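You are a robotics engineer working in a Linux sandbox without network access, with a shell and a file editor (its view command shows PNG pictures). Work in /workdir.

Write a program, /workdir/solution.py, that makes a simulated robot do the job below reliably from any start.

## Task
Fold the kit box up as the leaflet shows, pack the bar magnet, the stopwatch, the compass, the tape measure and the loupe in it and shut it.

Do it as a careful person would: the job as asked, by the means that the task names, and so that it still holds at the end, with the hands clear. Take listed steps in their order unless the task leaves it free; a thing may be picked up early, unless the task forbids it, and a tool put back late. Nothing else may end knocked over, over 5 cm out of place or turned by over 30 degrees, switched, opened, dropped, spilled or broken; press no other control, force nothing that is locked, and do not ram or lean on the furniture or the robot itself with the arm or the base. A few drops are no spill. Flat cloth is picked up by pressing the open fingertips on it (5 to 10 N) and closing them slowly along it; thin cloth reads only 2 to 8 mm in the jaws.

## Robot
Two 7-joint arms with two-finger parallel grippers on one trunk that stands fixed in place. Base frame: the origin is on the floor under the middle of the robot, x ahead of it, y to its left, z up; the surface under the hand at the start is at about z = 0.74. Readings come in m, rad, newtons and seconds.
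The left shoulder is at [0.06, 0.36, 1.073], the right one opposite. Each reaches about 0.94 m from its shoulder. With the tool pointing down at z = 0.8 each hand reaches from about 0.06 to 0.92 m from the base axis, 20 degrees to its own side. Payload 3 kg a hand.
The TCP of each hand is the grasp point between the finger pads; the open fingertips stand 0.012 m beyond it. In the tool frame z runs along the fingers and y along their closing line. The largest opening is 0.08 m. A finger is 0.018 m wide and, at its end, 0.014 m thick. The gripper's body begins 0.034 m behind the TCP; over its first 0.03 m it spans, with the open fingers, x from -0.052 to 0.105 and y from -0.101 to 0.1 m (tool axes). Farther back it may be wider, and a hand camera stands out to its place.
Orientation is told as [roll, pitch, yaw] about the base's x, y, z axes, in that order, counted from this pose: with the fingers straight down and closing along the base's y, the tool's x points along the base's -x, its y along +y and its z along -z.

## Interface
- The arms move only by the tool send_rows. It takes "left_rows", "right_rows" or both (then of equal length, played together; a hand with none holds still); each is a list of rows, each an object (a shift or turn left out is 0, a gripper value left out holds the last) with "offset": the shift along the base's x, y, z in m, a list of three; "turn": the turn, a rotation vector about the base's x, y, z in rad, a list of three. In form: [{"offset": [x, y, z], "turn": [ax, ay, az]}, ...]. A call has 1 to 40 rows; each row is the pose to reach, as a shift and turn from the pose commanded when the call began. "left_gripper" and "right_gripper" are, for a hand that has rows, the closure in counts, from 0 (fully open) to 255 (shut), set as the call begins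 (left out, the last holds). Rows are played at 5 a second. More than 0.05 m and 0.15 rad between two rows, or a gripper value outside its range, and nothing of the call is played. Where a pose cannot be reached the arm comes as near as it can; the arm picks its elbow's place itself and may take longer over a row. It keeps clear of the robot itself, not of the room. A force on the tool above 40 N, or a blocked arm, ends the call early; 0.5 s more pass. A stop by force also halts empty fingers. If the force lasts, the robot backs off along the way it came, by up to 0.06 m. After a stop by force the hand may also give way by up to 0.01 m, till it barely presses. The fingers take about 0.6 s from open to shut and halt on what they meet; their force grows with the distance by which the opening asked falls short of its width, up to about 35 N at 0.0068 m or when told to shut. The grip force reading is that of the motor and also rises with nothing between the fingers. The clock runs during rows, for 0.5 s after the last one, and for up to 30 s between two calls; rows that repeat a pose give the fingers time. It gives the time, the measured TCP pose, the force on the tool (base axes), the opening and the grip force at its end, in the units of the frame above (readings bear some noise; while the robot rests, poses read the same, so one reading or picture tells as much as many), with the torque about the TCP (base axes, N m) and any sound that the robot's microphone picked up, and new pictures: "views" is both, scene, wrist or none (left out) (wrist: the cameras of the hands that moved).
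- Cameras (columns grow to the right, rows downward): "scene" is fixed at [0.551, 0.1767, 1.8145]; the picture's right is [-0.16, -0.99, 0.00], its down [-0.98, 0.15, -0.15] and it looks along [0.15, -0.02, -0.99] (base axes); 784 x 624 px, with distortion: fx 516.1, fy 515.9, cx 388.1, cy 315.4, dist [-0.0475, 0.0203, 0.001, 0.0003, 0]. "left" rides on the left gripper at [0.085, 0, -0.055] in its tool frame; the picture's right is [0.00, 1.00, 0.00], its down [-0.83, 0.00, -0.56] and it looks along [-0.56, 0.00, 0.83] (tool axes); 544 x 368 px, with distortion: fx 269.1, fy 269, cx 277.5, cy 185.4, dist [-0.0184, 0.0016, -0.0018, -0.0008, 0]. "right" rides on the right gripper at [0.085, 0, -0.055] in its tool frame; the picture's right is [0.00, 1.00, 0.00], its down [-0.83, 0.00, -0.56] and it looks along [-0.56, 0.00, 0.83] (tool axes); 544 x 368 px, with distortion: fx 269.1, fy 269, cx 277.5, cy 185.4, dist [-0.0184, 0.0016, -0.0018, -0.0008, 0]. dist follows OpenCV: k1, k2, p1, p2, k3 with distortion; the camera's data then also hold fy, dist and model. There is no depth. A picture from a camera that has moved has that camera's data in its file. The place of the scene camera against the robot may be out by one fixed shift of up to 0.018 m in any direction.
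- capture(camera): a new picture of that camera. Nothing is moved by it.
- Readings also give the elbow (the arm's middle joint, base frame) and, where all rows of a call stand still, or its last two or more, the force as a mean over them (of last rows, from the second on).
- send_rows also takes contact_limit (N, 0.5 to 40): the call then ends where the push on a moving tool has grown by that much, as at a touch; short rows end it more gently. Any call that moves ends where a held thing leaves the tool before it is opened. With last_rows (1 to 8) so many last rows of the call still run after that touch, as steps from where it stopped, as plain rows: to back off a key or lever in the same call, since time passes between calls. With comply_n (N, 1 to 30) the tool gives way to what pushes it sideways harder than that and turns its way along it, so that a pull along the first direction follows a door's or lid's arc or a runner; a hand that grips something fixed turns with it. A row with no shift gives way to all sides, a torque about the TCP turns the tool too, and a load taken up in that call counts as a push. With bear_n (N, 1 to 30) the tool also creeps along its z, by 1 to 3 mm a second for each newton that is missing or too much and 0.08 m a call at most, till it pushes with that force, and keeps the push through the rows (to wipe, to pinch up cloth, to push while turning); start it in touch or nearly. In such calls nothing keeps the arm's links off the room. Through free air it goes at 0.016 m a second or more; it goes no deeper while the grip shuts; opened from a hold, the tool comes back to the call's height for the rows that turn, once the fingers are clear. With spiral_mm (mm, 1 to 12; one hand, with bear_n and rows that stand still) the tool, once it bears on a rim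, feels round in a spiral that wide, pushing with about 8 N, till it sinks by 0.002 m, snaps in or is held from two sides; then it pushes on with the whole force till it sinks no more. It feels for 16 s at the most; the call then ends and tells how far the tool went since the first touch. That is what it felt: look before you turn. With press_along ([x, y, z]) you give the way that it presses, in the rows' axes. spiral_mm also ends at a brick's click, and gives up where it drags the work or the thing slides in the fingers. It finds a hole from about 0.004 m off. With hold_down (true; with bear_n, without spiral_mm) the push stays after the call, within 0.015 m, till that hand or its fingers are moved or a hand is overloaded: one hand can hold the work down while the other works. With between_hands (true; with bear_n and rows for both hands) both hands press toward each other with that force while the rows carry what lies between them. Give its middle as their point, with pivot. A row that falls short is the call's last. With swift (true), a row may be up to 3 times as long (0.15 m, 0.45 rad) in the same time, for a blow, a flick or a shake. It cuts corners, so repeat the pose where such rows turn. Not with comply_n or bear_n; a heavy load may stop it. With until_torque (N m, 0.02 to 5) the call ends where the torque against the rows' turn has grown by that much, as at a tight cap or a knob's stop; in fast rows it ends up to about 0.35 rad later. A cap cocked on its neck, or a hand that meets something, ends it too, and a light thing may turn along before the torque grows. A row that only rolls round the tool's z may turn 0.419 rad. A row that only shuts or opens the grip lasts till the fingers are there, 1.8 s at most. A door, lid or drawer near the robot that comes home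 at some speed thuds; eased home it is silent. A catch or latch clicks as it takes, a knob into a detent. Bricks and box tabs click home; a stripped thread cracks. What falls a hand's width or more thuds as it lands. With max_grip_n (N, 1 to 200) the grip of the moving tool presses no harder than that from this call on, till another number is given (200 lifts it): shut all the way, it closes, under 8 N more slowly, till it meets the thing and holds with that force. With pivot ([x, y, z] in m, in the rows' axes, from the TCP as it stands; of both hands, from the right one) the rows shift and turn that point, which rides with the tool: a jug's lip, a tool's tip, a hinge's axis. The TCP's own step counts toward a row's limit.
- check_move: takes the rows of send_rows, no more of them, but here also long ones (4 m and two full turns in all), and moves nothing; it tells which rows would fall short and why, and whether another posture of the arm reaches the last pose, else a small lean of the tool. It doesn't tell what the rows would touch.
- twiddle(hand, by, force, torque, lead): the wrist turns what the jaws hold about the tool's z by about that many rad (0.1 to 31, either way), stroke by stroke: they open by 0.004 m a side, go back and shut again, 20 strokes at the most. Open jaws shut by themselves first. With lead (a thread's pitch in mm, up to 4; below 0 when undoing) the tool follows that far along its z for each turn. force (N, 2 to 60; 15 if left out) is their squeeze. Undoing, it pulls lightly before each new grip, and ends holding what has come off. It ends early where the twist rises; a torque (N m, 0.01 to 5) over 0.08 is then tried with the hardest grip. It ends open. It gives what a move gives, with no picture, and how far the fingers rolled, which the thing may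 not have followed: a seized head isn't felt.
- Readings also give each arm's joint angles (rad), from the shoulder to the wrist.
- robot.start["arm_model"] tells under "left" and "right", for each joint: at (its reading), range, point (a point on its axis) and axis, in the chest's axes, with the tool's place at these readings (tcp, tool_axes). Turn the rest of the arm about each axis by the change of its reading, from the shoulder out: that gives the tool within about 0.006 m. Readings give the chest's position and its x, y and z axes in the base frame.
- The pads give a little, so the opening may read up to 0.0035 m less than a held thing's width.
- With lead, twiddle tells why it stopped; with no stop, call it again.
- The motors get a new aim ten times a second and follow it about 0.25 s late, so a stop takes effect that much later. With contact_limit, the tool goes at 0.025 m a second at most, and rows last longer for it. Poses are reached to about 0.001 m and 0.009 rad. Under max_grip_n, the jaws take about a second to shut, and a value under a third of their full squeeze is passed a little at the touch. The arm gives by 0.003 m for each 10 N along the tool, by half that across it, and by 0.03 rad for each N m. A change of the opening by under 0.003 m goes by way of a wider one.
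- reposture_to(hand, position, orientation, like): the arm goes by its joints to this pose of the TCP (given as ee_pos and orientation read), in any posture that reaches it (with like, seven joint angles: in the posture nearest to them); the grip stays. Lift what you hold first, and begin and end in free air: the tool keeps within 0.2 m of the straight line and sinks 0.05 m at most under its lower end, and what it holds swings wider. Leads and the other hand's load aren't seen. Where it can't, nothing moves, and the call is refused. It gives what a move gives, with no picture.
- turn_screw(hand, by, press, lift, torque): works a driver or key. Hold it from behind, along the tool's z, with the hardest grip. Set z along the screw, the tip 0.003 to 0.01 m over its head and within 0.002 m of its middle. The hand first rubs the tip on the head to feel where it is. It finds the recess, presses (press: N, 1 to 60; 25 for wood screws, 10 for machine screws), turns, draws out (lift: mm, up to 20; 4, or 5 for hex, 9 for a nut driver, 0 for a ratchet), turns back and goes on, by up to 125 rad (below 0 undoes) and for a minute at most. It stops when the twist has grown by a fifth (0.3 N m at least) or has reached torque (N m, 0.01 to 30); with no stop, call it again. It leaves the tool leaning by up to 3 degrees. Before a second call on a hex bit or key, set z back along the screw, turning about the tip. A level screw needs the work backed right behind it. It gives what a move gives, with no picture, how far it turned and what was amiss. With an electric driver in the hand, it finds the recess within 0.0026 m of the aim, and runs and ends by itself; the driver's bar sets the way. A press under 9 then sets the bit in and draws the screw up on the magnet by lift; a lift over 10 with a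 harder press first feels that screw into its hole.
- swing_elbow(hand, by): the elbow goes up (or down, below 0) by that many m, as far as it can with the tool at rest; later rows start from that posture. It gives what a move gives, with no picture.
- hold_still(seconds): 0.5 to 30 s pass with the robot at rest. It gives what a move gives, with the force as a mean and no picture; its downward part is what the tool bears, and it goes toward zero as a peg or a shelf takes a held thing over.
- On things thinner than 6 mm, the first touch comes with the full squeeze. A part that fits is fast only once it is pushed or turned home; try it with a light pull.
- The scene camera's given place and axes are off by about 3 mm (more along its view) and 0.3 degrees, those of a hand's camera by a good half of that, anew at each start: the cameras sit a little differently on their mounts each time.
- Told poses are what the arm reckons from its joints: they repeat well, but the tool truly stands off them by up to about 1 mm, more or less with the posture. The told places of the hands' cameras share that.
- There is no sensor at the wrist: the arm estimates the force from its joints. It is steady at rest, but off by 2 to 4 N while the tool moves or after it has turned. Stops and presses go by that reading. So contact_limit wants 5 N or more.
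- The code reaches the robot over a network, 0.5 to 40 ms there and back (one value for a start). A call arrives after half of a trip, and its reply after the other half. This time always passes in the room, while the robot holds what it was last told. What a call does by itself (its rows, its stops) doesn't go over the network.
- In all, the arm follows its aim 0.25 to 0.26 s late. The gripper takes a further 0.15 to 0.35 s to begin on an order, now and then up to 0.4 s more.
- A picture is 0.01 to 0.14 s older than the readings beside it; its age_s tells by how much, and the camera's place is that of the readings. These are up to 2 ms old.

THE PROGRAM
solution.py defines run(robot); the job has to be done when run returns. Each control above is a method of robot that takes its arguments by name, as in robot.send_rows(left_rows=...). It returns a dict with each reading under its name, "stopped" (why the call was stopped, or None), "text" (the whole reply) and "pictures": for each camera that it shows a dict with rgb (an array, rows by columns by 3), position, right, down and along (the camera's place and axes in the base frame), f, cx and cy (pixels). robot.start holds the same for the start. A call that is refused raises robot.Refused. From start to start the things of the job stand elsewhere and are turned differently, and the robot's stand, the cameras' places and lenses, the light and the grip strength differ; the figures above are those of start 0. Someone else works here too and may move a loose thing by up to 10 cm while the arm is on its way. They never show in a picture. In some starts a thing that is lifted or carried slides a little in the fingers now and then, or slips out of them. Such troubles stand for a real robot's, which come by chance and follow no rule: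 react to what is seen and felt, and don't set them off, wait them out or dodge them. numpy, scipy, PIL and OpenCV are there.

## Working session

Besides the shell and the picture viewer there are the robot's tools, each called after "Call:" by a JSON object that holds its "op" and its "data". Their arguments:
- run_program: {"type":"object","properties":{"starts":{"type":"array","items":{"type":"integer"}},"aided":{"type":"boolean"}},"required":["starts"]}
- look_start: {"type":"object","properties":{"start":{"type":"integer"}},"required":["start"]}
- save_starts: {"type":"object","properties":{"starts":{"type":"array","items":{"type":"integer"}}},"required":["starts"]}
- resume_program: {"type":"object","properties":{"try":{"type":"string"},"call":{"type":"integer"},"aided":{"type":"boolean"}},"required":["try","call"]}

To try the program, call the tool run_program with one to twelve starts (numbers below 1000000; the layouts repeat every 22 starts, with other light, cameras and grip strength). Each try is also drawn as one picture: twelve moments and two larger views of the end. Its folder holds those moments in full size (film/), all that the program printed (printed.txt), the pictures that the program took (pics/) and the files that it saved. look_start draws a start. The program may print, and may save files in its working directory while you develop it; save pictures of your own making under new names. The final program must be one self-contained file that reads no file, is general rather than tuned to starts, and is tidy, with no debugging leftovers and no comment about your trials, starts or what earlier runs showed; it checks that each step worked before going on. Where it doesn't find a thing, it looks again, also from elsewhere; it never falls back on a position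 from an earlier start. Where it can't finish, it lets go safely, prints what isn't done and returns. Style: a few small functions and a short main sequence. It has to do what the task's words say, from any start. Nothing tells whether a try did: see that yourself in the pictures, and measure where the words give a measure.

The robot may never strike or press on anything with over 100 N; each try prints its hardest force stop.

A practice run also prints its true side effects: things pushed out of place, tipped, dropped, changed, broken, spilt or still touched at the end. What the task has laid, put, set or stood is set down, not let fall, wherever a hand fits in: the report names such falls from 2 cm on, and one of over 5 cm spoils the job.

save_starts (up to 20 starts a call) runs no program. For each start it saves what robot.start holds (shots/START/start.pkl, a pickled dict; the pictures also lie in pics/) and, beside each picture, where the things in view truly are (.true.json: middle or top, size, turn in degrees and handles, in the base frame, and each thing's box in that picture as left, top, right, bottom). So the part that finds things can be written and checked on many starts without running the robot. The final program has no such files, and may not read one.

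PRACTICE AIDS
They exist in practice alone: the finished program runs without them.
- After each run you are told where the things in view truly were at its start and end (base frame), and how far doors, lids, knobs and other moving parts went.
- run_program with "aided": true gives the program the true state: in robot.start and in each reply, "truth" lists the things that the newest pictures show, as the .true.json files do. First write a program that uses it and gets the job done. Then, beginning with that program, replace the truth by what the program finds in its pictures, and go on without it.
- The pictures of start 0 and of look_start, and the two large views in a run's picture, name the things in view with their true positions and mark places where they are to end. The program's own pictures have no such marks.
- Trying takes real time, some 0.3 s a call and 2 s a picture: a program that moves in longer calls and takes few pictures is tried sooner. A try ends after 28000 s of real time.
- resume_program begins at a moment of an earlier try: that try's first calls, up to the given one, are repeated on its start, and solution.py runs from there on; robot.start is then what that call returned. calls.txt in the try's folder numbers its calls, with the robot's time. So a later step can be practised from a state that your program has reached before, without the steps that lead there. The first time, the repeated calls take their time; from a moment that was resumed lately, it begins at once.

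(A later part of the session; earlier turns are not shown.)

Call:
{"op": "run_program", "data": {"starts": [121,122,123,124,125,126,127,128], "aided": true}}

```text
start 121: the program ran to its end; ended at 267 s after 141 calls; force stops 0; side effects: none; picture: runs/048_start121/film.png
truly, at the start (base frame, m): kit box middle [0.694, 0.059, 0.741], turned -163.0 degrees; bar magnet middle [0.743, 0.332, 0.748], turned -111.0 degrees; kit box inside top [0.694, 0.058, 0.743], turned -163.0 degrees; stopwatch middle [0.801, -0.338, 0.748], turned -136.0 degrees; compass middle [0.585, 0.278, 0.748], turned -102.0 degrees; tape measure middle [0.835, 0.226, 0.749], turned -77.0 degrees; loupe middle [0.682, -0.3, 0.751], turned -51.0 degrees; kit box right lid wing middle [0.659, -0.174, 0.741], turned to 0.0 degrees (shut 90.0, open 0.0); kit box right back ear middle [0.618, -0.075, 0.741], turned to 0.0 degrees (shut 90.0, open 0.0); kit box lid middle [0.755, -0.141, 0.741], turned to 0.0 degrees (shut 90.0, open 0.0); kit box right front ear middle [0.555, 0.129, 0.741], turned to -0.0 degrees (shut 90.0, open 0.0); kit box inner wall middle [0.646, 0.217, 0.741], turned to -0.0 degrees (shut 90.0, open 0.0); kit box wall top middle [0.654, 0.19, 0.741], turned to -0.0 degrees (shut 90.0, open 0.0); kit box back wall middle [0.725, -0.043, 0.741], turned to -0.0 degrees (shut 90.0, open 0.0); kit box lid flap middle [0.783, -0.234, 0.741], turned to 0.0 degrees (shut 90.0, open 0.0); kit box front wall middle [0.663, 0.162, 0.741], turned to -0.0 degrees (shut 90.0, open 0.0)
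truly, at the end (base frame, m): kit box middle [0.566, 0.042, 0.741], turned -178.0 degrees; bar magnet middle [0.743, 0.332, 0.748], turned -111.0 degrees; kit box inside top [0.566, 0.04, 0.743], turned -178.0 degrees; stopwatch middle [0.801, -0.338, 0.748], turned -136.0 degrees; compass middle [0.585, 0.278, 0.748], turned -102.0 degrees; tape measure middle [0.835, 0.226, 0.749], turned -77.0 degrees; loupe middle [0.679, -0.34, 0.751], turned -50.0 degrees; kit box left front ear middle [0.657, 0.152, 0.766], turned to -12.5 degrees (shut 90.0, open 0.0); kit box lid flap middle [0.577, -0.265, 0.742], turned to 0.0 degrees (shut 90.0, open 0.0); kit box inner wall middle [0.56, 0.206, 0.742], turned to -0.0 degrees (shut 90.0, open 0.0); kit box wall top middle [0.561, 0.178, 0.742], turned to -0.0 degrees (shut 90.0, open 0.0); kit box lid middle [0.573, -0.167, 0.741], turned to -0.0 degrees (shut 90.0, open 0.0); kit box right front ear middle [0.462, 0.142, 0.767], turned to -28.6 degrees (shut 90.0, open 0.0); kit box front wall middle [0.562, 0.149, 0.742], turned to 0.0 degrees (shut 90.0, open 0.0); kit box left lid wing middle [0.675, -0.167, 0.742], turned to 0.3 degrees (shut 90.0, open 0.0); kit box right lid wing middle [0.472, -0.174, 0.742], turned to 0.2 degrees (shut 90.0, open 0.0)
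truly, parts that move: kit box right lid wing turns from 90 (shut) to 0 (open) degrees: 0 at the start, 0 to 0.3 on the way, 0.2 at the end; kit box right back ear turns from 90 (shut) to 0 (open) degrees: 0 at the start, -56.5 to 0.1 on the way, -28.6 at the end; kit box lid turns from 90 (shut) to 0 (open) degrees: 0 at the start, -0.2 to 0 on the way, -0 at the end; kit box right front ear turns from 90 (shut) to 0 (open) degrees: -0 at the start, -56.5 to -0 on the way, -28.6 at the end; kit box inner wall turns from 90 (shut) to 0 (open) degrees: -0 at the start, -0 to -0 on the way, -0 at the end; kit box wall top turns from 90 (shut) to 0 (open) degrees: -0 at the start, -0 to -0 on the way, -0 at the end; kit box back wall turns from 90 (shut) to 0 (open) degrees: -0 at the start, -0 to 3.9 on the way, 0 at the end; kit box lid flap turns from 90 (shut) to 0 (open) degrees: 0 at the start, 0 to 0 on the way, 0 at the end
a pose is out of reach
a pose is out of reach
Could not fold the near side up: stopped in row 4 (left hand): the arm was blocked (forearm on something outsi
Not done: fold the near side up; fold the front ears in; fold the back ears in; fold the front wall over the ears; crease the back wall; fold the far wing in; fold the near wing and the flap in; set the box wholly on the table; pack the five things; stand the lid up; shut the lid
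END t 266.6 0.4249

start 122: the program ran to its end; ended at 207 s after 117 calls; force stops 0; side effects: none; picture: runs/048_start122/film.png
truly, at the start (base frame, m): kit box middle [0.718, 0.031, 0.741], turned 169.0 degrees; bar magnet middle [0.748, 0.371, 0.748], turned -81.0 degrees; kit box inside top [0.718, 0.029, 0.743], turned 169.0 degrees; stopwatch middle [0.929, -0.265, 0.748], turned -124.0 degrees; compass middle [0.576, 0.275, 0.748], turned -126.0 degrees; tape measure middle [0.835, 0.351, 0.749], turned -92.0 degrees; loupe middle [0.754, -0.326, 0.751], turned -101.0 degrees; kit box right lid wing middle [0.58, -0.16, 0.741], turned to 0.0 degrees (shut 90.0, open 0.0); kit box right back ear middle [0.589, -0.054, 0.741], turned to 0.0 degrees (shut 90.0, open 0.0); kit box lid middle [0.68, -0.175, 0.741], turned to 0.0 degrees (shut 90.0, open 0.0); kit box lid flap middle [0.662, -0.271, 0.741], turned to 0.0 degrees (shut 90.0, open 0.0); kit box back wall middle [0.699, -0.075, 0.741], turned to -0.0 degrees (shut 90.0, open 0.0); kit box right side middle [0.608, 0.051, 0.741], turned to 0.0 degrees (shut 90.0, open 0.0); kit box right front ear middle [0.628, 0.157, 0.741], turned to -0.0 degrees (shut 90.0, open 0.0); kit box left lid wing middle [0.779, -0.197, 0.741], turned to 0.0 degrees (shut 90.0, open 0.0); kit box left back ear middle [0.809, -0.095, 0.741], turned to 0.0 degrees (shut 90.0, open 0.0)
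truly, at the end (base frame, m): kit box middle [0.568, 0.044, 0.741], turned 180.0 degrees; bar magnet middle [0.748, 0.371, 0.748], turned -81.0 degrees; kit box inside top [0.568, 0.042, 0.743], turned 180.0 degrees; stopwatch middle [0.929, -0.265, 0.748], turned -124.0 degrees; compass middle [0.576, 0.275, 0.748], turned -126.0 degrees; tape measure middle [0.835, 0.351, 0.749], turned -92.0 degrees; loupe middle [0.754, -0.326, 0.751], turned -101.0 degrees; kit box left front ear middle [0.664, 0.15, 0.766], turned to -12.6 degrees (shut 90.0, open 0.0); kit box lid flap middle [0.567, -0.263, 0.742], turned to 0.0 degrees (shut 90.0, open 0.0); kit box inner wall middle [0.569, 0.208, 0.742], turned to -0.0 degrees (shut 90.0, open 0.0); kit box wall top middle [0.569, 0.18, 0.742], turned to 0.0 degrees (shut 90.0, open 0.0); kit box right front ear middle [0.472, 0.15, 0.766], turned to -15.8 degrees (shut 90.0, open 0.0); kit box lid middle [0.568, -0.166, 0.741], turned to -0.0 degrees (shut 90.0, open 0.0); kit box front wall middle [0.569, 0.151, 0.742], turned to 0.0 degrees (shut 90.0, open 0.0); kit box left lid wing middle [0.669, -0.169, 0.742], turned to 0.4 degrees (shut 90.0, open 0.0); kit box right lid wing middle [0.466, -0.169, 0.742], turned to 0.3 degrees (shut 90.0, open 0.0)
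truly, parts that move: kit box right lid wing turns from 90 (shut) to 0 (open) degrees: 0 at the start, 0 to 0.3 on the way, 0.3 at the end; kit box right back ear turns from 90 (shut) to 0 (open) degrees: 0 at the start, -36.1 to 0.1 on the way, -15.8 at the end; kit box lid turns from 90 (shut) to 0 (open) degrees: 0 at the start, -0.2 to 0.1 on the way, -0 at the end; kit box lid flap turns from 90 (shut) to 0 (open) degrees: 0 at the start, 0 to 0 on the way, 0 at the end; kit box back wall turns from 90 (shut) to 0 (open) degrees: -0 at the start, -0 to 3.9 on the way, -0 at the end; kit box right side turns from 90 (shut) to 0 (open) degrees: 0 at the start, 0 to 148.8 on the way, 86.1 at the end; kit box right front ear turns from 90 (shut) to 0 (open) degrees: -0 at the start, -36.2 to -0 on the way, -15.8 at the end; kit box left lid wing turns from 90 (shut) to 0 (open) degrees: 0 at the start, 0 to 0.4 on the way, 0.4 at the end
a pose is out of reach
Could not fold the near side up: stopped in row 4 (left hand): the arm was blocked (forearm on something outsi
Not done: fold the near side up; fold the front ears in; fold the back ears in; fold the front wall over the ears; crease the back wall; fold the far wing in; fold the near wing and the flap in; set the box wholly on the table; pack the five things; stand the lid up; shut the lid
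END t 207.4 0.4261

start 123: the program ran to its end; ended at 1212 s after 592 calls; force stops 0; side effects: none; picture: runs/048_start123/film.png
truly, at the start (base frame, m): kit box middle [0.722, 0.06, 0.741], turned 164.0 degrees; bar magnet middle [0.772, 0.343, 0.748], turned -95.0 degrees; kit box inside top [0.721, 0.058, 0.743], turned 164.0 degrees; stopwatch middle [0.926, -0.273, 0.748], turned -68.0 degrees; compass middle [0.657, 0.292, 0.748], turned -59.0 degrees; tape measure middle [0.837, 0.272, 0.749], turned -98.0 degrees; loupe middle [0.804, -0.294, 0.751], turned -47.0 degrees; kit box lid middle [0.664, -0.142, 0.741], turned to 0.0 degrees (shut 90.0, open 0.0); kit box right lid wing middle [0.565, -0.117, 0.741], turned to 0.0 degrees (shut 90.0, open 0.0); kit box lid flap middle [0.637, -0.235, 0.741], turned to 0.0 degrees (shut 90.0, open 0.0); kit box back wall middle [0.692, -0.044, 0.741], turned to -0.0 degrees (shut 90.0, open 0.0); kit box left lid wing middle [0.761, -0.173, 0.741], turned to 0.0 degrees (shut 90.0, open 0.0); kit box right back ear middle [0.585, -0.012, 0.742], turned to 0.0 degrees (shut 90.0, open 0.0); kit box left back ear middle [0.8, -0.074, 0.742], turned to 0.0 degrees (shut 90.0, open 0.0); kit box right front ear middle [0.644, 0.194, 0.741], turned to -0.0 degrees (shut 90.0, open 0.0); kit box right side middle [0.614, 0.091, 0.741], turned to -0.0 degrees (shut 90.0, open 0.0)
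truly, at the end (base frame, m): kit box middle [0.63, 0.04, 0.741], turned 180.0 degrees; bar magnet middle [0.582, 0.005, 0.751], turned -59.0 degrees; kit box inside top [0.63, 0.039, 0.743], turned 180.0 degrees; stopwatch middle [0.926, -0.273, 0.748], turned -68.0 degrees; compass middle [0.657, 0.292, 0.748], turned -59.0 degrees; tape measure middle [0.837, 0.272, 0.749], turned -98.0 degrees; loupe middle [0.804, -0.294, 0.751], turned -47.0 degrees; kit box lid flap middle [0.629, -0.248, 0.773], turned to 77.7 degrees (shut 90.0, open 0.0); kit box wall top middle [0.63, 0.119, 0.793], turned to 89.4 degrees (shut 90.0, open 0.0); kit box right lid wing middle [0.548, -0.171, 0.768], turned to 91.3 degrees (shut 90.0, open 0.0); kit box front wall middle [0.63, 0.122, 0.767], turned to 89.4 degrees (shut 90.0, open 0.0); kit box left lid wing middle [0.711, -0.171, 0.768], turned to 92.3 degrees (shut 90.0, open 0.0); kit box inner wall middle [0.63, 0.115, 0.767], turned to 89.8 degrees (shut 90.0, open 0.0); kit box lid middle [0.629, -0.169, 0.749], turned to -0.8 degrees (shut 90.0, open 0.0); kit box right back ear middle [0.571, -0.038, 0.767], turned to 90.7 degrees (shut 90.0, open 0.0); kit box right side middle [0.543, 0.04, 0.767], turned to 89.2 degrees (shut 90.0, open 0.0)
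truly, parts that move: kit box lid turns from 90 (shut) to 0 (open) degrees: 0 at the start, -3.2 to 0.1 on the way, -0.8 at the end; kit box right lid wing turns from 90 (shut) to 0 (open) degrees: 0 at the start, 0 to 156.2 on the way, 91.3 at the end; kit box lid flap turns from 90 (shut) to 0 (open) degrees: 0 at the start, 0 to 134.3 on the way, 77.7 at the end; kit box back wall turns from 90 (shut) to 0 (open) degrees: -0 at the start, -0.2 to 81.2 on the way, 3.6 at the end; kit box left lid wing turns from 90 (shut) to 0 (open) degrees: 0 at the start, 0 to 158.3 on the way, 92.3 at the end; kit box right back ear turns from 90 (shut) to 0 (open) degrees: 0 at the start, -27.9 to 157.5 on the way, 90.7 at the end; kit box left back ear turns from 90 (shut) to 0 (open) degrees: 0 at the start, -27.9 to 158.7 on the way, 90.5 at the end; kit box right front ear turns from 90 (shut) to 0 (open) degrees: -0 at the start, -27.9 to 155.6 on the way, 89.6 at the end
a pose is out of reach
a pose is out of reach
a pose is out of reach
a pose is out of reach
a pose is out of reach
a pose is out of reach
a pose is out of reach
a pose is out of reach
a pose is out of reach
a pose is out of reach
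a pose is out of reach
a pose is out of reach
a pose is out of reach
a pose is out of reach
a pose is out of reach
a pose is out of reach
a pose is out of reach
a pose is out of reach
a pose is out of reach
a pose is out of reach
a pose is out of reach
a pose is out of reach
a pose is out of reach
Could not pack the five things: it did not work in 24 tries.
Not done: pack the five things; stand the lid up; shut the lid
END t 1212.0 0.345

start 124: the program ran to its end; ended at 867 s after 406 calls; force stops 0; side effects: none; picture: runs/048_start124/film.png
truly, at the start (base frame, m): kit box middle [0.715, 0.043, 0.741], turned 166.0 degrees; bar magnet middle [0.743, 0.312, 0.748], turned -83.0 degrees; kit box inside top [0.714, 0.041, 0.743], turned 166.0 degrees; stopwatch middle [0.829, -0.318, 0.748], turned -116.0 degrees; compass middle [0.575, 0.291, 0.748], turned -84.0 degrees; tape measure middle [0.806, 0.347, 0.749], turned -59.0 degrees; loupe middle [0.737, -0.326, 0.751], turned -77.0 degrees; kit box right lid wing middle [0.565, -0.139, 0.741], turned to 0.0 degrees (shut 90.0, open 0.0); kit box right front ear middle [0.631, 0.174, 0.741], turned to -0.0 degrees (shut 90.0, open 0.0); kit box lid flap middle [0.641, -0.255, 0.741], turned to 0.0 degrees (shut 90.0, open 0.0); kit box lid middle [0.665, -0.16, 0.741], turned to 0.0 degrees (shut 90.0, open 0.0); kit box right back ear middle [0.58, -0.034, 0.741], turned to 0.0 degrees (shut 90.0, open 0.0); kit box inner wall middle [0.754, 0.203, 0.741], turned to -0.0 degrees (shut 90.0, open 0.0); kit box wall top middle [0.747, 0.175, 0.741], turned to -0.0 degrees (shut 90.0, open 0.0); kit box front wall middle [0.74, 0.147, 0.741], turned to -0.0 degrees (shut 90.0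, open 0.0); kit box right side middle [0.606, 0.07, 0.741], turned to 0.0 degrees (shut 90.0, open 0.0)
truly, at the end (base frame, m): kit box middle [0.628, 0.041, 0.741], turned -180.0 degrees; kit box wall top middle [0.628, 0.119, 0.793], turned to 89.0 degrees (shut 90.0, open 0.0); kit box lid flap middle [0.628, 0.111, 0.772], turned to 87.3 degrees (shut 90.0, open 0.0); kit box front wall middle [0.628, 0.123, 0.767], turned to 89.4 degrees (shut 90.0, open 0.0); kit box right front ear middle [0.57, 0.119, 0.767], turned to 89.6 degrees (shut 90.0, open 0.0); kit box inner wall middle [0.628, 0.116, 0.767], turned to 90.2 degrees (shut 90.0, open 0.0); kit box lid middle [0.628, 0.034, 0.793], turned to 92.4 degrees (shut 90.0, open 0.0); kit box back wall middle [0.629, -0.042, 0.767], turned to 87.5 degrees (shut 90.0, open 0.0); kit box right lid wing middle [0.547, 0.037, 0.773], turned to 91.7 degrees (shut 90.0, open 0.0); kit box right back ear middle [0.57, -0.038, 0.767], turned to 89.7 degrees (shut 90.0, open 0.0); kit box right side middle [0.541, 0.04, 0.767], turned to 89.3 degrees (shut 90.0, open 0.0); kit box left lid wing middle [0.71, 0.037, 0.773], turned to 91.5 degrees (shut 90.0, open 0.0); kit box left side middle [0.715, 0.041, 0.767], turned to 89.7 degrees (shut 90.0, open 0.0)
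truly, parts that move: kit box right lid wing turns from 90 (shut) to 0 (open) degrees: 0 at the start, 0 to 157.1 on the way, 91.7 at the end; kit box right front ear turns from 90 (shut) to 0 (open) degrees: -0 at the start, -30.7 to 157.3 on the way, 89.6 at the end; kit box lid flap turns from 90 (shut) to 0 (open) degrees: 0 at the start, 0 to 136.6 on the way, 87.3 at the end; kit box lid turns from 90 (shut) to 0 (open) degrees: 0 at the start, -3.3 to 92.4 on the way, 92.4 at the end; kit box right back ear turns from 90 (shut) to 0 (open) degrees: 0 at the start, -30.6 to 156.8 on the way, 89.7 at the end; kit box inner wall turns from 90 (shut) to 0 (open) degrees: -0 at the start, -0 to 110.4 on the way, 90.2 at the end; kit box wall top turns from 90 (shut) to 0 (open) degrees: -0 at the start, -0.4 to 96.6 on the way, 89 at the end; kit box front wall turns from 90 (shut) to 0 (open) degrees: -0 at the start, -0 to 91.2 on the way, 89.4 at the end
The box is folded, packed and shut.
END t 867.0 0.3309

start 125: the program ran to its end; ended at 254 s after 136 calls; force stops 0; side effects: none; picture: runs/048_start125/film.png
truly, at the start (base frame, m): kit box middle [0.697, 0.048, 0.741], turned -166.0 degrees; bar magnet middle [0.762, 0.311, 0.748], turned -95.0 degrees; kit box inside top [0.697, 0.046, 0.743], turned -166.0 degrees; stopwatch middle [0.889, -0.308, 0.748], turned -67.0 degrees; compass middle [0.619, 0.285, 0.748], turned -97.0 degrees; tape measure middle [0.837, 0.272, 0.749], turned -95.0 degrees; loupe middle [0.579, -0.339, 0.751], turned -85.0 degrees; kit box right front ear middle [0.562, 0.125, 0.741], turned to -0.0 degrees (shut 90.0, open 0.0); kit box inner wall middle [0.657, 0.207, 0.741], turned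 to -0.0 degrees (shut 90.0, open 0.0); kit box right lid wing middle [0.651, -0.183, 0.741], turned to 0.0 degrees (shut 90.0, open 0.0); kit box right back ear middle [0.615, -0.083, 0.741], turned to 0.0 degrees (shut 90.0, open 0.0); kit box wall top middle [0.664, 0.18, 0.741], turned to -0.0 degrees (shut 90.0, open 0.0); kit box front wall middle [0.671, 0.152, 0.741], turned to -0.0 degrees (shut 90.0, open 0.0); kit box right side middle [0.588, 0.02, 0.741], turned to 0.0 degrees (shut 90.0, open 0.0); kit box lid middle [0.749, -0.155, 0.741], turned to 0.0 degrees (shut 90.0, open 0.0); kit box back wall middle [0.723, -0.056, 0.741], turned to -0.0 degrees (shut 90.0, open 0.0)
truly, at the end (base frame, m): kit box middle [0.568, 0.04, 0.741], turned -179.0 degrees; bar magnet middle [0.762, 0.311, 0.748], turned -95.0 degrees; kit box inside top [0.568, 0.038, 0.743], turned -179.0 degrees; stopwatch middle [0.889, -0.308, 0.748], turned -67.0 degrees; compass middle [0.619, 0.285, 0.748], turned -97.0 degrees; tape measure middle [0.837, 0.272, 0.749], turned -95.0 degrees; loupe middle [0.579, -0.339, 0.751], turned -85.0 degrees; kit box right front ear middle [0.466, 0.142, 0.768], turned to -32.2 degrees (shut 90.0, open 0.0); kit box lid middle [0.571, -0.169, 0.741], turned to -0.0 degrees (shut 90.0, open 0.0); kit box lid flap middle [0.572, -0.266, 0.742], turned to 0.0 degrees (shut 90.0, open 0.0); kit box left lid wing middle [0.673, -0.171, 0.742], turned to 0.4 degrees (shut 90.0, open 0.0); kit box inner wall middle [0.566, 0.205, 0.742], turned to -0.0 degrees (shut 90.0, open 0.0); kit box wall top middle [0.566, 0.176, 0.742], turned to -0.0 degrees (shut 90.0, open 0.0); kit box front wall middle [0.567, 0.147, 0.742], turned to 0.0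 degrees (shut 90.0, open 0.0); kit box left back ear middle [0.665, -0.064, 0.766], turned to -13.5 degrees (shut 90.0, open 0.0); kit box right side middle [0.483, 0.039, 0.767], turned to 92.1 degrees (shut 90.0, open 0.0)
truly, parts that move: kit box right front ear turns from 90 (shut) to 0 (open) degrees: -0 at the start, -61.6 to 0.2 on the way, -32.2 at the end; kit box inner wall turns from 90 (shut) to 0 (open) degrees: -0 at the start, -0 to -0 on the way, -0 at the end; kit box right lid wing turns from 90 (shut) to 0 (open) degrees: 0 at the start, 0 to 0.4 on the way, 0.3 at the end; kit box right back ear turns from 90 (shut) to 0 (open) degrees: 0 at the start, -61.5 to 0.2 on the way, -32.2 at the end; kit box wall top turns from 90 (shut) to 0 (open) degrees: -0 at the start, -0 to -0 on the way, -0 at the end; kit box front wall turns from 90 (shut) to 0 (open) degrees: -0 at the start, -0 to 0.1 on the way, 0 at the end; kit box right side turns from 90 (shut) to 0 (open) degrees: 0 at the start, 0 to 155.7 on the way, 92.1 at the end; kit box lid turns from 90 (shut) to 0 (open) degrees: 0 at the start, -0.2 to 0 on the way, -0 at the end
a pose is out of reach
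a pose is out of reach
Could not fold the near side up: stopped in row 4 (left hand): the arm was blocked (forearm on something outsi
Not done: fold the near side up; fold the front ears in; fold the back ears in; fold the front wall over the ears; crease the back wall; fold the far wing in; fold the near wing and the flap in; set the box wholly on the table; pack the five things; stand the lid up; shut the lid
END t 254.0 0.428

start 126: the program ran to its end; ended at 929 s after 434 calls; force stops 1, the hardest at 43 N; side effects: none; picture: runs/048_start126/film.png
truly, at the start (base frame, m): kit box middle [0.723, 0.027, 0.741], turned 174.0 degrees; bar magnet middle [0.744, 0.363, 0.748], turned -55.0 degrees; kit box inside top [0.723, 0.026, 0.743], turned 174.0 degrees; stopwatch middle [0.825, -0.283, 0.748], turned -65.0 degrees; compass middle [0.747, 0.272, 0.748], turned -97.0 degrees; tape measure middle [0.872, 0.227, 0.749], turned -91.0 degrees; loupe middle [0.748, -0.375, 0.751], turned -86.0 degrees; kit box right lid wing middle [0.598, -0.173, 0.741], turned to 0.0 degrees (shut 90.0, open 0.0); kit box lid middle [0.699, -0.181, 0.741], turned to 0.0 degrees (shut 90.0, open 0.0); kit box lid flap middle [0.688, -0.278, 0.741], turned to 0.0 degrees (shut 90.0, open 0.0); kit box right front ear middle [0.624, 0.147, 0.741], turned to -0.0 degrees (shut 90.0, open 0.0); kit box right back ear middle [0.599, -0.066, 0.741], turned to 0.0 degrees (shut 90.0, open 0.0); kit box back wall middle [0.711, -0.079, 0.741], turned to -0.0 degrees (shut 90.0, open 0.0); kit box left lid wing middle [0.8, -0.195, 0.741], turned to 0.0 degrees (shut 90.0, open 0.0); kit box inner wall middle [0.741, 0.191, 0.741], turned to -0.0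 degrees (shut 90.0, open 0.0); kit box wall top middle [0.738, 0.163, 0.741], turned to -0.0 degrees (shut 90.0, open 0.0)
truly, at the end (base frame, m): kit box middle [0.629, 0.041, 0.741], turned -180.0 degrees; kit box wall top middle [0.628, 0.119, 0.793], turned to 89.2 degrees (shut 90.0, open 0.0); kit box lid flap middle [0.628, 0.111, 0.772], turned to 87.3 degrees (shut 90.0, open 0.0); kit box front wall middle [0.628, 0.123, 0.767], turned to 89.4 degrees (shut 90.0, open 0.0); kit box right front ear middle [0.57, 0.119, 0.767], turned to 89.6 degrees (shut 90.0, open 0.0); kit box inner wall middle [0.628, 0.116, 0.767], turned to 90.0 degrees (shut 90.0, open 0.0); kit box lid middle [0.629, 0.034, 0.793], turned to 92.4 degrees (shut 90.0, open 0.0); kit box back wall middle [0.629, -0.042, 0.767], turned to 87.6 degrees (shut 90.0, open 0.0); kit box right lid wing middle [0.547, 0.036, 0.773], turned to 91.7 degrees (shut 90.0, open 0.0); kit box right back ear middle [0.571, -0.038, 0.767], turned to 90.1 degrees (shut 90.0, open 0.0); kit box right side middle [0.542, 0.04, 0.767], turned to 89.3 degrees (shut 90.0, open 0.0); kit box left lid wing middle [0.71, 0.038, 0.773], turned to 92.4 degrees (shut 90.0, open 0.0); kit box left side middle [0.715, 0.042, 0.767], turned to 89.5 degrees (shut 90.0, open 0.0)
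truly, parts that move: kit box right lid wing turns from 90 (shut) to 0 (open) degrees: 0 at the start, 0 to 157.4 on the way, 91.7 at the end; kit box lid turns from 90 (shut) to 0 (open) degrees: 0 at the start, -0.6 to 92.4 on the way, 92.4 at the end; kit box lid flap turns from 90 (shut) to 0 (open) degrees: 0 at the start, 0 to 135.4 on the way, 87.3 at the end; kit box right front ear turns from 90 (shut) to 0 (open) degrees: -0 at the start, -27.9 to 157.2 on the way, 89.6 at the end; kit box right back ear turns from 90 (shut) to 0 (open) degrees: 0 at the start, -27.9 to 157.8 on the way, 90.1 at the end; kit box back wall turns from 90 (shut) to 0 (open) degrees: -0 at the start, -0.5 to 90.5 on the way, 87.6 at the end; kit box left lid wing turns from 90 (shut) to 0 (open) degrees: 0 at the start, 0 to 158.2 on the way, 92.4 at the end; kit box inner wall turns from 90 (shut) to 0 (open) degrees: -0 at the start, -0 to 107.5 on the way, 90 at the end
stopped in row 8 (right hand): the force on the tool passed its limit at 43 N (the readings are from after the
The box is folded, packed and shut.
END t 928.6 0.389

start 127: the program ran to its end; ended at 614 s after 280 calls; force stops 1, the hardest at 40 N; side effects: none; picture: runs/048_start127/film.png
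truly, at the start (base frame, m): kit box middle [0.683, 0.035, 0.741], turned 172.0 degrees; bar magnet middle [0.771, 0.315, 0.748], turned -97.0 degrees; kit box inside top [0.683, 0.033, 0.743], turned 172.0 degrees; stopwatch middle [0.829, -0.348, 0.748], turned -84.0 degrees; compass middle [0.577, 0.261, 0.748], turned -95.0 degrees; tape measure middle [0.855, 0.278, 0.749], turned -110.0 degrees; loupe middle [0.743, -0.379, 0.751], turned -97.0 degrees; kit box lid middle [0.654, -0.173, 0.741], turned to 0.0 degrees (shut 90.0, open 0.0); kit box lid flap middle [0.64, -0.269, 0.741], turned to 0.0 degrees (shut 90.0, open 0.0); kit box right lid wing middle [0.552, -0.162, 0.741], turned to 0.0 degrees (shut 90.0, open 0.0); kit box back wall middle [0.668, -0.072, 0.741], turned to -0.0 degrees (shut 90.0, open 0.0); kit box left lid wing middle [0.754, -0.19, 0.741], turned to 0.0 degrees (shut 90.0, open 0.0); kit box right back ear middle [0.557, -0.055, 0.741], turned to 0.0 degrees (shut 90.0, open 0.0); kit box left back ear middle [0.779, -0.087, 0.741], turned to 0.0 degrees (shut 90.0, open 0.0); kit box right front ear middle [0.587, 0.157, 0.741], turned to -0.0 degrees (shut 90.0, open 0.0); kit box inner wall middle [0.706, 0.198, 0.741], turned to -0.0 degrees (shut 90.0, open 0.0)
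truly, at the end (base frame, m): kit box middle [0.557, 0.049, 0.741], turned 177.0 degrees; bar magnet middle [0.771, 0.315, 0.748], turned -97.0 degrees; kit box inside top [0.557, 0.047, 0.743], turned 177.0 degrees; stopwatch middle [0.829, -0.348, 0.748], turned -84.0 degrees; compass middle [0.588, 0.28, 0.748], turned -95.0 degrees; tape measure middle [0.855, 0.278, 0.749], turned -110.0 degrees; loupe middle [0.743, -0.379, 0.751], turned -97.0 degrees; kit box wall top middle [0.561, 0.127, 0.793], turned to 89.2 degrees (shut 90.0, open 0.0); kit box lid flap middle [0.543, -0.24, 0.77], turned to 78.8 degrees (shut 90.0, open 0.0); kit box left lid wing middle [0.628, -0.167, 0.766], turned to 92.6 degrees (shut 90.0, open 0.0); kit box front wall middle [0.561, 0.13, 0.767], turned to 89.4 degrees (shut 90.0, open 0.0); kit box left front ear middle [0.618, 0.124, 0.767], turned to 89.6 degrees (shut 90.0, open 0.0); kit box inner wall middle [0.56, 0.123, 0.767], turned to 90.0 degrees (shut 90.0, open 0.0); kit box right front ear middle [0.503, 0.13, 0.767], turned to 89.6 degrees (shut 90.0, open 0.0); kit box lid middle [0.547, -0.16, 0.746], turned to -0.8 degrees (shut 90.0, open 0.0); kit box right lid wing middle [0.466, -0.159, 0.766], turned to 91.5 degrees (shut 90.0, open 0.0)
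truly, parts that move: kit box lid turns from 90 (shut) to 0 (open) degrees: 0 at the start, -3.2 to 0.2 on the way, -0.8 at the end; kit box lid flap turns from 90 (shut) to 0 (open) degrees: 0 at the start, 0 to 136.2 on the way, 78.8 at the end; kit box right lid wing turns from 90 (shut) to 0 (open) degrees: 0 at the start, 0 to 156.7 on the way, 91.5 at the end; kit box back wall turns from 90 (shut) to 0 (open) degrees: -0 at the start, -0.2 to 81.5 on the way, 2.6 at the end; kit box left lid wing turns from 90 (shut) to 0 (open) degrees: 0 at the start, 0 to 158.6 on the way, 92.6 at the end; kit box right back ear turns from 90 (shut) to 0 (open) degrees: 0 at the start, -27.9 to 157.1 on the way, 91.5 at the end; kit box left back ear turns from 90 (shut) to 0 (open) degrees: 0 at the start, -27.9 to 156.9 on the way, 89.9 at the end; kit box right front ear turns from 90 (shut) to 0 (open) degrees: -0 at the start, -27.9 to 156.4 on the way, 89.6 at the end
Could not fold the near wing and the flap in: stopped in row 2 (left hand): the force on the tool passed its l
Not done: fold the near wing and the flap in; set the box wholly on the table; pack the five things; stand the lid up; shut the lid
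END t 614.1 0.3471

start 128: the program ran to its end; ended at 879 s after 408 calls; force stops 0; side effects: none; picture: runs/048_start128/film.png
truly, at the start (base frame, m): kit box middle [0.711, 0.022, 0.741], turned 173.0 degrees; bar magnet middle [0.743, 0.346, 0.748], turned -88.0 degrees; kit box inside top [0.71, 0.02, 0.743], turned 173.0 degrees; stopwatch middle [0.847, -0.346, 0.748], turned -75.0 degrees; compass middle [0.633, 0.263, 0.748], turned -82.0 degrees; tape measure middle [0.844, 0.313, 0.749], turned -67.0 degrees; loupe middle [0.757, -0.364, 0.751], turned -62.0 degrees; kit box lid middle [0.684, -0.186, 0.741], turned to 0.0 degrees (shut 90.0, open 0.0); kit box right lid wing middle [0.583, -0.176, 0.741], turned to 0.0 degrees (shut 90.0, open 0.0); kit box back wall middle [0.697, -0.085, 0.741], turned to -0.0 degrees (shut 90.0, open 0.0); kit box right front ear middle [0.613, 0.143, 0.741], turned to -0.0 degrees (shut 90.0, open 0.0); kit box lid flap middle [0.672, -0.282, 0.741], turned to 0.0 degrees (shut 90.0, open 0.0); kit box left lid wing middle [0.784, -0.202, 0.741], turned to 0.0 degrees (shut 90.0, open 0.0); kit box right back ear middle [0.586, -0.07, 0.741], turned to 0.0 degrees (shut 90.0, open 0.0); kit box inner wall middle [0.731, 0.185, 0.741], turned to -0.0 degrees (shut 90.0, open 0.0); kit box left back ear middle [0.808, -0.098, 0.741], turned to 0.0 degrees (shut 90.0, open 0.0)
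truly, at the end (base frame, m): kit box middle [0.629, 0.042, 0.741], turned -180.0 degrees; kit box wall top middle [0.629, 0.12, 0.793], turned to 89.0 degrees (shut 90.0, open 0.0); kit box lid flap middle [0.629, 0.112, 0.771], turned to 87.2 degrees (shut 90.0, open 0.0); kit box front wall middle [0.629, 0.123, 0.767], turned to 89.4 degrees (shut 90.0, open 0.0); kit box right front ear middle [0.571, 0.12, 0.767], turned to 89.6 degrees (shut 90.0, open 0.0); kit box inner wall middle [0.629, 0.116, 0.767], turned to 90.2 degrees (shut 90.0, open 0.0); kit box lid middle [0.629, 0.034, 0.792], turned to 92.4 degrees (shut 90.0, open 0.0); kit box back wall middle [0.629, -0.041, 0.767], turned to 87.5 degrees (shut 90.0, open 0.0); kit box right lid wing middle [0.547, 0.038, 0.773], turned to 91.0 degrees (shut 90.0, open 0.0); kit box right back ear middle [0.571, -0.037, 0.767], turned to 89.4 degrees (shut 90.0, open 0.0); kit box right side middle [0.542, 0.041, 0.767], turned to 89.3 degrees (shut 90.0, open 0.0); kit box left side middle [0.715, 0.042, 0.767], turned to 89.8 degrees (shut 90.0, open 0.0)
truly, parts that move: kit box lid turns from 90 (shut) to 0 (open) degrees: 0 at the start, -3.2 to 92.5 on the way, 92.4 at the end; kit box right lid wing turns from 90 (shut) to 0 (open) degrees: 0 at the start, 0 to 156.3 on the way, 91 at the end; kit box back wall turns from 90 (shut) to 0 (open) degrees: -0 at the start, -0.3 to 90.5 on the way, 87.5 at the end; kit box right front ear turns from 90 (shut) to 0 (open) degrees: -0 at the start, -29.2 to 156.8 on the way, 89.6 at the end; kit box lid flap turns from 90 (shut) to 0 (open) degrees: 0 at the start, 0 to 136.4 on the way, 87.2 at the end; kit box left lid wing turns from 90 (shut) to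 0 (open) degrees: 0 at the start, 0 to 157.1 on the way, 91.7 at the end; kit box right back ear turns from 90 (shut) to 0 (open) degrees: 0 at the start, -29.1 to 157.4 on the way, 89.4 at the end; kit box inner wall turns from 90 (shut) to 0 (open) degrees: -0 at the start, -0 to 108.4 on the way, 90.2 at the end
The box is folded, packed and shut.
END t 879.4 0.3262
```

```bash
cd /workdir; cat lg.py; grep -n -A45 "^== 4" runs/048_start122/log.txt | cut -c1-260 | head -70
```

```text
"""lg.py RUN [start] : short log (steps repeated, odd lines)"""
import sys,glob,re,collections
for d in sorted(glob.glob(f'/workdir/runs/{sys.argv[1]}_start'+(sys.argv[2] if len(sys.argv)>2 else '*'))):
    L=open(d+'/log.txt').read().split('\n'); c=collections.Counter(int(l.split()[1]) for l in L if l.startswith('=='))
    print('#',d.split('/')[-1],' '.join(f'{k}x{v}' for k,v in c.items() if v!={12:6,11:2,2:2}.get(k,1)),'last',max(c))
    step=None
    for l in L:
        if l.startswith('=='): step=l.split()[1]
        elif l.startswith('   !') and 'click, click' not in l and not (step=='7' and 'held thing' in l) or l.startswith('   REF') or (l and not l.startswith(' ')) or 'arrived False' in l: print('  ',step,l.strip()[:170])
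    print('  ',[l for l in L if l.startswith('  see')][-1][:200])
75:== 4 fold the near side up (call 96, t=156) emax 0.349
76-     97 r [568.3 -59.8 121.6] F[-0.7  0.1  0.4] g80.0
77-     98 r [568.9 -57.6  21.1] F[-2.   0.5  0.4] g80.0
78-     99 r [568.2 -58.2  16.9] F[ 0.4 -0.6  0.3] g80.0
79-     100 r [569.2 -57.5  16.4] F[-6.3 -3.1 21.2] g80.0
80-     101 l [435.2  88.4  67.7] F[-0.8  2.4  1.5] g80.0
81-     102 l [457.   77.1   8. ] F[-0.1  2.5  0.5] g80.0
82-     103 l [547.   80.3  50.6] F[-3.2  2.2 20.3] g79.2
83-     105 l [487.1  80.2  83.7] F[-0.1  1.9 -1.1] g80.0
84-   ! 106 send_rows ['left hand out of reach, approached as far as the arm can: row 5 (row 5: the arm would meet the other arm; short by 0.004 m and 0.0 rad)']
85-     106 l [487.2  80.2 139.4] F[-1.7  1.3 -0.2] g80.0
86-a pose is out of reach
87-     107 l [486.2 192.8 141. ] F[-1.7  0.8  0.4] g80.0
88-     108 r [ 588.3 -191.3  128.7] F[ 2.   0.2 -0.8] g80.0
89-     109 l [486.3 191.7 141.2] F[ 1.3  2.4 -0.6] g80.0
90-     110 r [ 590.4 -190.2  141.9] F[ 1.1  1.  -0.7] g80.0
91-   ! 111 send_rows ['the left forearm leant on something, up to 125 N', 'hardest press of base, trunk or arm so far: 40 N', 'stopped in row 4 (left hand): the arm was blocked (forearm on something outside); the commanded pose is now the measured one']
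92-     111 l [461.2 201.2 200.5] F[-0.3  2.7 -1.3] g80.0 | r [ 603.4 -189.1  210.5] F[ 2.1 -0.1 -2.6] g80.0
93-Could not fold the near side up: stopped in row 4 (left hand): the arm was blocked (forearm on something outside); the commanded pose is now the measured one.
94-Not done: fold the near side up; fold the front ears in; fold the back ears in; fold the front wall over the ears; crease the back wall; fold the far wing in; fold the near wing and the flap in; set the box wholly on the table; pack the five things; stand t
95-   swing 112 [0.098, 0.4051, 1.394]
96-   ! 112 swing_elbow ['left hand out of reach, approached as far as the arm can: row 1', 'hardest press of base, trunk or arm so far: 40 N']
97-   ! 113 send_rows ['hardest press of base, trunk or arm so far: 40 N']
98-     113 l [461.3 192.5 200.7] F[-0.6  4.3 -0.9] g80.0
99-   ! 114 send_rows ['hardest press of base, trunk or arm so far: 40 N']
100-     114 r [ 603.2 -189.2  210.5] F[ 0.5 -0.4 -0.9] g80.0
101-   ! 115 send_rows ['hardest press of base, trunk or arm so far: 40 N']
102-     115 l [461.  191.2 200.8] F[-0.7  3.5 -1.3] g80.0
103-   ! 116 send_rows ['hardest press of base, trunk or arm so far: 40 N']
104-     116 r [ 603.1 -190.9  210.2] F[ 0.8  0.6 -1.6] g80.0
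105-   ! 117 send_rows ['hardest press of base, trunk or arm so far: 40 N']
106-     117 l [590.  250.6 352. ] F[-0.9 -0.6 -1.1] g80.0 | r [ 589.2 -250.   351.7] F[ 0.3 -0.9  0.8] g80.0
107-END t 207.4 0.4261
```

```bash
cd /workdir; for s in 121 123 125 126 127; do echo "#### $s"; grep -E "^   !|^==|swing|REFUSED|^[a-zA-Z]" runs/048_start$s/log.txt | cut -c1-330 | head -32; done
```

```text
#### 121
== 0 find the box and the things (call 0, t=0) emax 0.000
== 1 clear a place for the folding (call 30, t=38) emax 0.355
== 1 clear a place for the folding (call 45, t=63) emax 0.342
== 2 slide the blank to the table's edge (call 49, t=66) emax 0.342
== 2 slide the blank to the table's edge (call 59, t=85) emax 0.343
== 2 slide the blank to the table's edge (call 69, t=100) emax 0.343
== 3 fold the far side up (call 73, t=104) emax 0.343
== 4 fold the near side up (call 101, t=171) emax 0.351
   ! 111 send_rows ['left hand out of reach, approached as far as the arm can: row 5 (row 5: the arm would meet the other arm; short by 0.005 m and 0.0 rad)']
a pose is out of reach
   swing 117 [0.253, 0.3349, 1.335]
   ! 117 swing_elbow ['left hand out of reach, approached as far as the arm can: row 1']
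== 4 fold the near side up (call 120, t=218) emax 0.361
   ! 130 send_rows ['left hand out of reach, approached as far as the arm can: row 5 (row 5: the arm would meet the other arm; short by 0.005 m and 0.0 rad)']
a pose is out of reach
   ! 135 send_rows ['the left forearm leant on something, up to 93 N', 'hardest press of base, trunk or arm so far: 34 N', 'stopped in row 4 (left hand): the arm was blocked (forearm on something outside); the commanded pose is now the measured one']
Could not fold the near side up: stopped in row 4 (left hand): the arm was blocked (forearm on something outside); the commanded pose is now the measured one.
Not done: fold the near side up; fold the front ears in; fold the back ears in; fold the front wall over the ears; crease the back wall; fold the far wing in; fold the near wing and the flap in; set the box wholly on the table; pack the five things; stand the lid up; shut the lid
   swing 136 [0.096, 0.4032, 1.3952]
   ! 136 swing_elbow ['left hand out of reach, approached as far as the arm can: row 1', 'hardest press of base, trunk or arm so far: 34 N']
   ! 137 send_rows ['hardest press of base, trunk or arm so far: 34 N']
   ! 138 send_rows ['hardest press of base, trunk or arm so far: 34 N']
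   ! 139 send_rows ['hardest press of base, trunk or arm so far: 34 N']
   ! 140 send_rows ['hardest press of base, trunk or arm so far: 34 N']
   ! 141 send_rows ['hardest press of base, trunk or arm so far: 34 N']
END t 266.6 0.4249
#### 123
== 0 find the box and the things (call 0, t=0) emax 0.000
== 1 clear a place for the folding (call 30, t=39) emax 0.345
== 2 slide the blank to the table's edge (call 34, t=41) emax 0.342
== 2 slide the blank to the table's edge (call 44, t=60) emax 0.342
== 2 slide the blank to the table's edge (call 54, t=75) emax 0.341
== 2 slide the blank to the table's edge (call 64, t=89) emax 0.341
== 2 slide the blank to the table's edge (call 74, t=103) emax 0.341
== 2 slide the blank to the table's edge (call 84, t=117) emax 0.341
== 3 fold the far side up (call 88, t=121) emax 0.341
== 4 fold the near side up (call 116, t=188) emax 0.346
== 5 fold the front ears in (call 130, t=227) emax 0.338
== 6 fold the back ears in (call 156, t=293) emax 0.373
== 7 fold the front wall over the ears (call 182, t=364) emax 0.383
   ! 203 send_rows ['stopped in row 3 (left hand): the held thing left the tool; the commanded pose is now the measured one']
   ! 213 send_rows ['heard: click, click']
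== 8 crease the back wall (call 223, t=440) emax 0.402
== 9 fold the far wing in (call 246, t=498) emax 0.321
== 10 fold the near wing and the flap in (call 265, t=548) emax 0.324
== 11 set the box wholly on the table (call 296, t=628) emax 0.328
== 11 set the box wholly on the table (call 306, t=646) emax 0.329
== 12 pack the five things (call 310, t=648) emax 0.328
== 12 pack the five things (call 325, t=679) emax 0.383
   ! 332 send_rows ['right hand out of reach, approached as far as the arm can: row 1 (row 1: joint 1, 3, 7 at its end (1 is at the shoulder); short by 0.021 m and 0.017 rad)']
a pose is out of reach
== 12 pack the five things (call 336, t=698) emax 0.346
   ! 343 send_rows ['right hand out of reach, approached as far as the arm can: row 8 (row 8: joint 1, 3, 7 at its end (1 is at the shoulder); short by 0.008 m and 0.087 rad)']
a pose is out of reach
== 12 pack the five things (call 347, t=720) emax 0.346
   ! 355 send_rows ['right hand out of reach, approached as far as the arm can: row 1 (row 1: joint 1, 3, 7 at its end (1 is at the shoulder); short by 0.011 m and 0.017 rad)']
a pose is out of reach
== 12 pack the five things (call 359, t=744) emax 0.346
   ! 366 send_rows ['right hand out of reach, approached as far as the arm can: row 9 (row 9: joint 1, 3, 7 at its end (1 is at the shoulder); short by 0.006 m and 0.07 rad)']
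#### 125
== 0 find the box and the things (call 0, t=0) emax 0.000
== 1 clear a place for the folding (call 30, t=38) emax 0.355
== 2 slide the blank to the table's edge (call 34, t=41) emax 0.342
== 2 slide the blank to the table's edge (call 44, t=60) emax 0.344
== 2 slide the blank to the table's edge (call 54, t=74) emax 0.344
== 2 slide the blank to the table's edge (call 64, t=88) emax 0.344
== 3 fold the far side up (call 68, t=92) emax 0.344
== 4 fold the near side up (call 96, t=159) emax 0.351
   ! 106 send_rows ['left hand out of reach, approached as far as the arm can: row 5 (row 5: the arm would meet the other arm; short by 0.01 m and 0.0 rad)']
a pose is out of reach
   swing 112 [0.26, 0.3561, 1.3309]
   ! 112 swing_elbow ['left hand out of reach, approached as far as the arm can: row 1']
== 4 fold the near side up (call 115, t=207) emax 0.374
   ! 125 send_rows ['left hand out of reach, approached as far as the arm can: row 5 (row 5: the arm would meet the other arm; short by 0.014 m and 0.0 rad)']
a pose is out of reach
   ! 130 send_rows ['the left forearm leant on something, up to 104 N', 'hardest press of base, trunk or arm so far: 40 N', 'stopped in row 4 (left hand): the arm was blocked (forearm on something outside); the commanded pose is now the measured one']
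Could not fold the near side up: stopped in row 4 (left hand): the arm was blocked (forearm on something outside); the commanded pose is now the measured one.
Not done: fold the near side up; fold the front ears in; fold the back ears in; fold the front wall over the ears; crease the back wall; fold the far wing in; fold the near wing and the flap in; set the box wholly on the table; pack the five things; stand the lid up; shut the lid
   swing 131 [0.1089, 0.4041, 1.393]
   ! 131 swing_elbow ['left hand out of reach, approached as far as the arm can: row 1', 'hardest press of base, trunk or arm so far: 40 N']
   ! 132 send_rows ['hardest press of base, trunk or arm so far: 40 N']
   ! 133 send_rows ['hardest press of base, trunk or arm so far: 40 N']
   ! 134 send_rows ['hardest press of base, trunk or arm so far: 40 N']
   ! 135 send_rows ['hardest press of base, trunk or arm so far: 40 N']
   ! 136 send_rows ['the left forearm leant on something, up to 52 N', 'hardest press of base, trunk or arm so far: 51 N', 'stopped in row 6 (left hand): the arm was blocked (forearm on something outside); the commanded pose is now the measured one']
END t 254.0 0.428
#### 126
== 0 find the box and the things (call 0, t=0) emax 0.000
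== 1 clear a place for the folding (call 30, t=40) emax 0.345
== 2 slide the blank to the table's edge (call 34, t=42) emax 0.342
== 2 slide the blank to the table's edge (call 44, t=61) emax 0.344
== 2 slide the blank to the table's edge (call 54, t=74) emax 0.344
== 3 fold the far side up (call 58, t=78) emax 0.343
== 4 fold the near side up (call 86, t=145) emax 0.350
== 5 fold the front ears in (call 100, t=183) emax 0.342
== 6 fold the back ears in (call 126, t=249) emax 0.370
== 7 fold the front wall over the ears (call 152, t=318) emax 0.379
   ! 172 send_rows ['stopped in row 2 (left hand): the held thing left the tool; the commanded pose is now the measured one']
   ! 183 send_rows ['heard: click, click']
== 8 crease the back wall (call 193, t=398) emax 0.397
== 9 fold the far wing in (call 216, t=455) emax 0.320
== 10 fold the near wing and the flap in (call 235, t=507) emax 0.323
== 11 set the box wholly on the table (call 259, t=574) emax 0.326
== 11 set the box wholly on the table (call 269, t=592) emax 0.327
== 12 pack the five things (call 273, t=594) emax 0.327
== 12 pack the five things (call 288, t=624) emax 0.381
== 12 pack the five things (call 303, t=654) emax 0.345
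== 12 pack the five things (call 318, t=684) emax 0.345
== 12 pack the five things (call 333, t=711) emax 0.347
== 12 pack the five things (call 348, t=741) emax 0.346
== 12 pack the five things (call 363, t=774) emax 0.346
== 13 stand the lid up (call 367, t=779) emax 0.346
== 14 shut the lid (call 388, t=824) emax 0.311
   ! 400 send_rows ['stopped in row 8 (right hand): the force on the tool passed its limit at 43 N (the readings are from after the stop); the commanded pose is now the measured one']
stopped in row 8 (right hand): the force on the tool passed its limit at 43 N (the readings are from after the stop); the commanded pose is now the measured one
== 14 shut the lid (call 408, t=865) emax 0.369
The box is folded, packed and shut.
END t 928.6 0.389
#### 127
== 0 find the box and the things (call 0, t=0) emax 0.000
== 1 clear a place for the folding (call 30, t=39) emax 0.344
== 1 clear a place for the folding (call 45, t=63) emax 0.363
== 2 slide the blank to the table's edge (call 49, t=67) emax 0.342
== 2 slide the blank to the table's edge (call 59, t=86) emax 0.341
== 2 slide the blank to the table's edge (call 69, t=100) emax 0.341
== 2 slide the blank to the table's edge (call 79, t=114) emax 0.341
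== 3 fold the far side up (call 83, t=118) emax 0.340
== 4 fold the near side up (call 111, t=187) emax 0.344
== 5 fold the front ears in (call 125, t=225) emax 0.336
== 6 fold the back ears in (call 151, t=294) emax 0.366
== 7 fold the front wall over the ears (call 177, t=364) emax 0.379
   ! 197 send_rows ['stopped in row 2 (left hand): the held thing left the tool; the commanded pose is now the measured one']
   ! 203 send_rows ['heard: click, click']
== 8 crease the back wall (call 212, t=431) emax 0.390
== 9 fold the far wing in (call 235, t=489) emax 0.317
== 10 fold the near wing and the flap in (call 254, t=539) emax 0.321
   ! 275 send_rows ['stopped in row 2 (left hand): the force on the tool passed its limit at 40 N (the readings are from after the stop); the commanded pose is now the measured one']
Could not fold the near wing and the flap in: stopped in row 2 (left hand): the force on the tool passed its limit at 40 N (the readings are from after the stop); the commanded pose is now the measured one.
Not done: fold the near wing and the flap in; set the box wholly on the table; pack the five things; stand the lid up; shut the lid
END t 614.1 0.3471
```

```bash
cd /workdir; cat kin.py; sed -n 104,112p runs/048_start122/calls.txt | cut -c1-400; for s in 124 126 128; do grep -A10 "^== 4" runs/048_start$s/log.txt | cut -c1-150 | tail -5; done
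```

```text
"""offline Panda model (world frame, m)"""
import numpy as np, pickle
from scipy.spatial.transform import Rotation as Rot
from scipy.optimize import least_squares
AM=pickle.load(open('/workdir/shots/0/start.pkl','rb'))['arm_model']
CH=np.array([0,0,1.073])
def rodr(a,t):
    Kx=np.array([[0,-a[2],a[1]],[a[2],0,-a[0]],[-a[1],a[0],0]])
    return np.eye(3)+np.sin(t)*Kx+(1-np.cos(t))*Kx@Kx
def fk(h,q):
    m=AM[h]; R=np.eye(3); t=np.zeros(3); pts=[]; axs=[]
    for i in range(7):
        a=np.array(m['axis'][i]); a/=np.linalg.norm(a); p=np.array(m['point'][i])
        pts.append(R@p+t+CH); axs.append(R@a)
        Ri=rodr(a,q[i]-m['at'][i]); t=t+R@(p-Ri@p); R=R@Ri
    return R@np.array(m['tcp'])+t+CH, R@np.array(m['tool_axes']).T, np.array(pts), np.array(axs)
def ik(h,p,R,q0=None,w=0.003):
    m=AM[h]; lo,hi=np.array(m['range']).T
    q0=np.array(m['at'] if q0 is None else q0)
    def f(q):
        P,Q,_,_=fk(h,q)
        return np.r_[(P-p)*10,Rot.from_matrix(Q@R.T).as_rotvec(),w*(q-q0)]
    r=least_squares(f,np.clip(q0,lo+1e-3,hi-1e-3),bounds=(lo,hi))
    return r.x,np.linalg.norm(r.fun[:3])*100,np.degrees(np.linalg.norm(r.fun[3:6]))
104 182.7 s hold_still
105 185.7 s send_rows
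106 187.2 s send_rows
107 189.5 s send_rows
108 193.6 s send_rows
109 194.5 s send_rows
110 195.4 s send_rows
111 198.4 s send_rows
112 199.5 s swing_elbow
     102 l [452.8  74.7   7.3] F[-2.   2.8 -2.4] g80.1
     103 l [543.1  78.3  50.6] F[-2.3  2.3 17. ] g79.2
     105 l [483.   77.9  84.1] F[-1.6  2.  -2.4] g80.1
     106 l [482.6  77.7 143.6] F[-0.4  2.6 -3.8] g80.1
     107 l [599.8 194.7 253.8] F[-1.3  1.5  0.5] g80.1 | r [ 595.8 -197.1  243.1] F[-0.8  0.2  1.6] g80.1
     92 l [453.9  76.5   7.1] F[-0.7 -1.2 -3.7] g80.1
     93 l [545.2  79.3  51.2] F[-1.7  0.2 14. ] g79.0
     95 l [484.1  79.4  83.2] F[-0.3  1.3 -4.1] g80.1
     96 l [483.7  79.7 143.1] F[ 1.2 -0.1 -4.2] g80.1
     97 l [599.5 194.5 254.4] F[ 0.1 -0.4 -3.6] g80.1 | r [ 595.  -196.1  242.6] F[-0.9  0.5  1.5] g80.1
     107 l [454.4  75.6   7.2] F[ 1.5  1.8 -0.2] g80.2
     108 l [545.   78.3  50.8] F[-2.8  1.5 18.7] g79.8
     110 l [484.1  78.8  82.7] F[1.6 1.9 1.7] g80.2
     111 l [484.6  80.  142.3] F[ 1.4  1.8 -0.6] g80.2
     112 l [598.7 194.1 254.5] F[-2.8 -0.6 -1. ] g80.2 | r [ 595.2 -196.7  242.1] F[-1.7  0.7  0.3] g80.2
```

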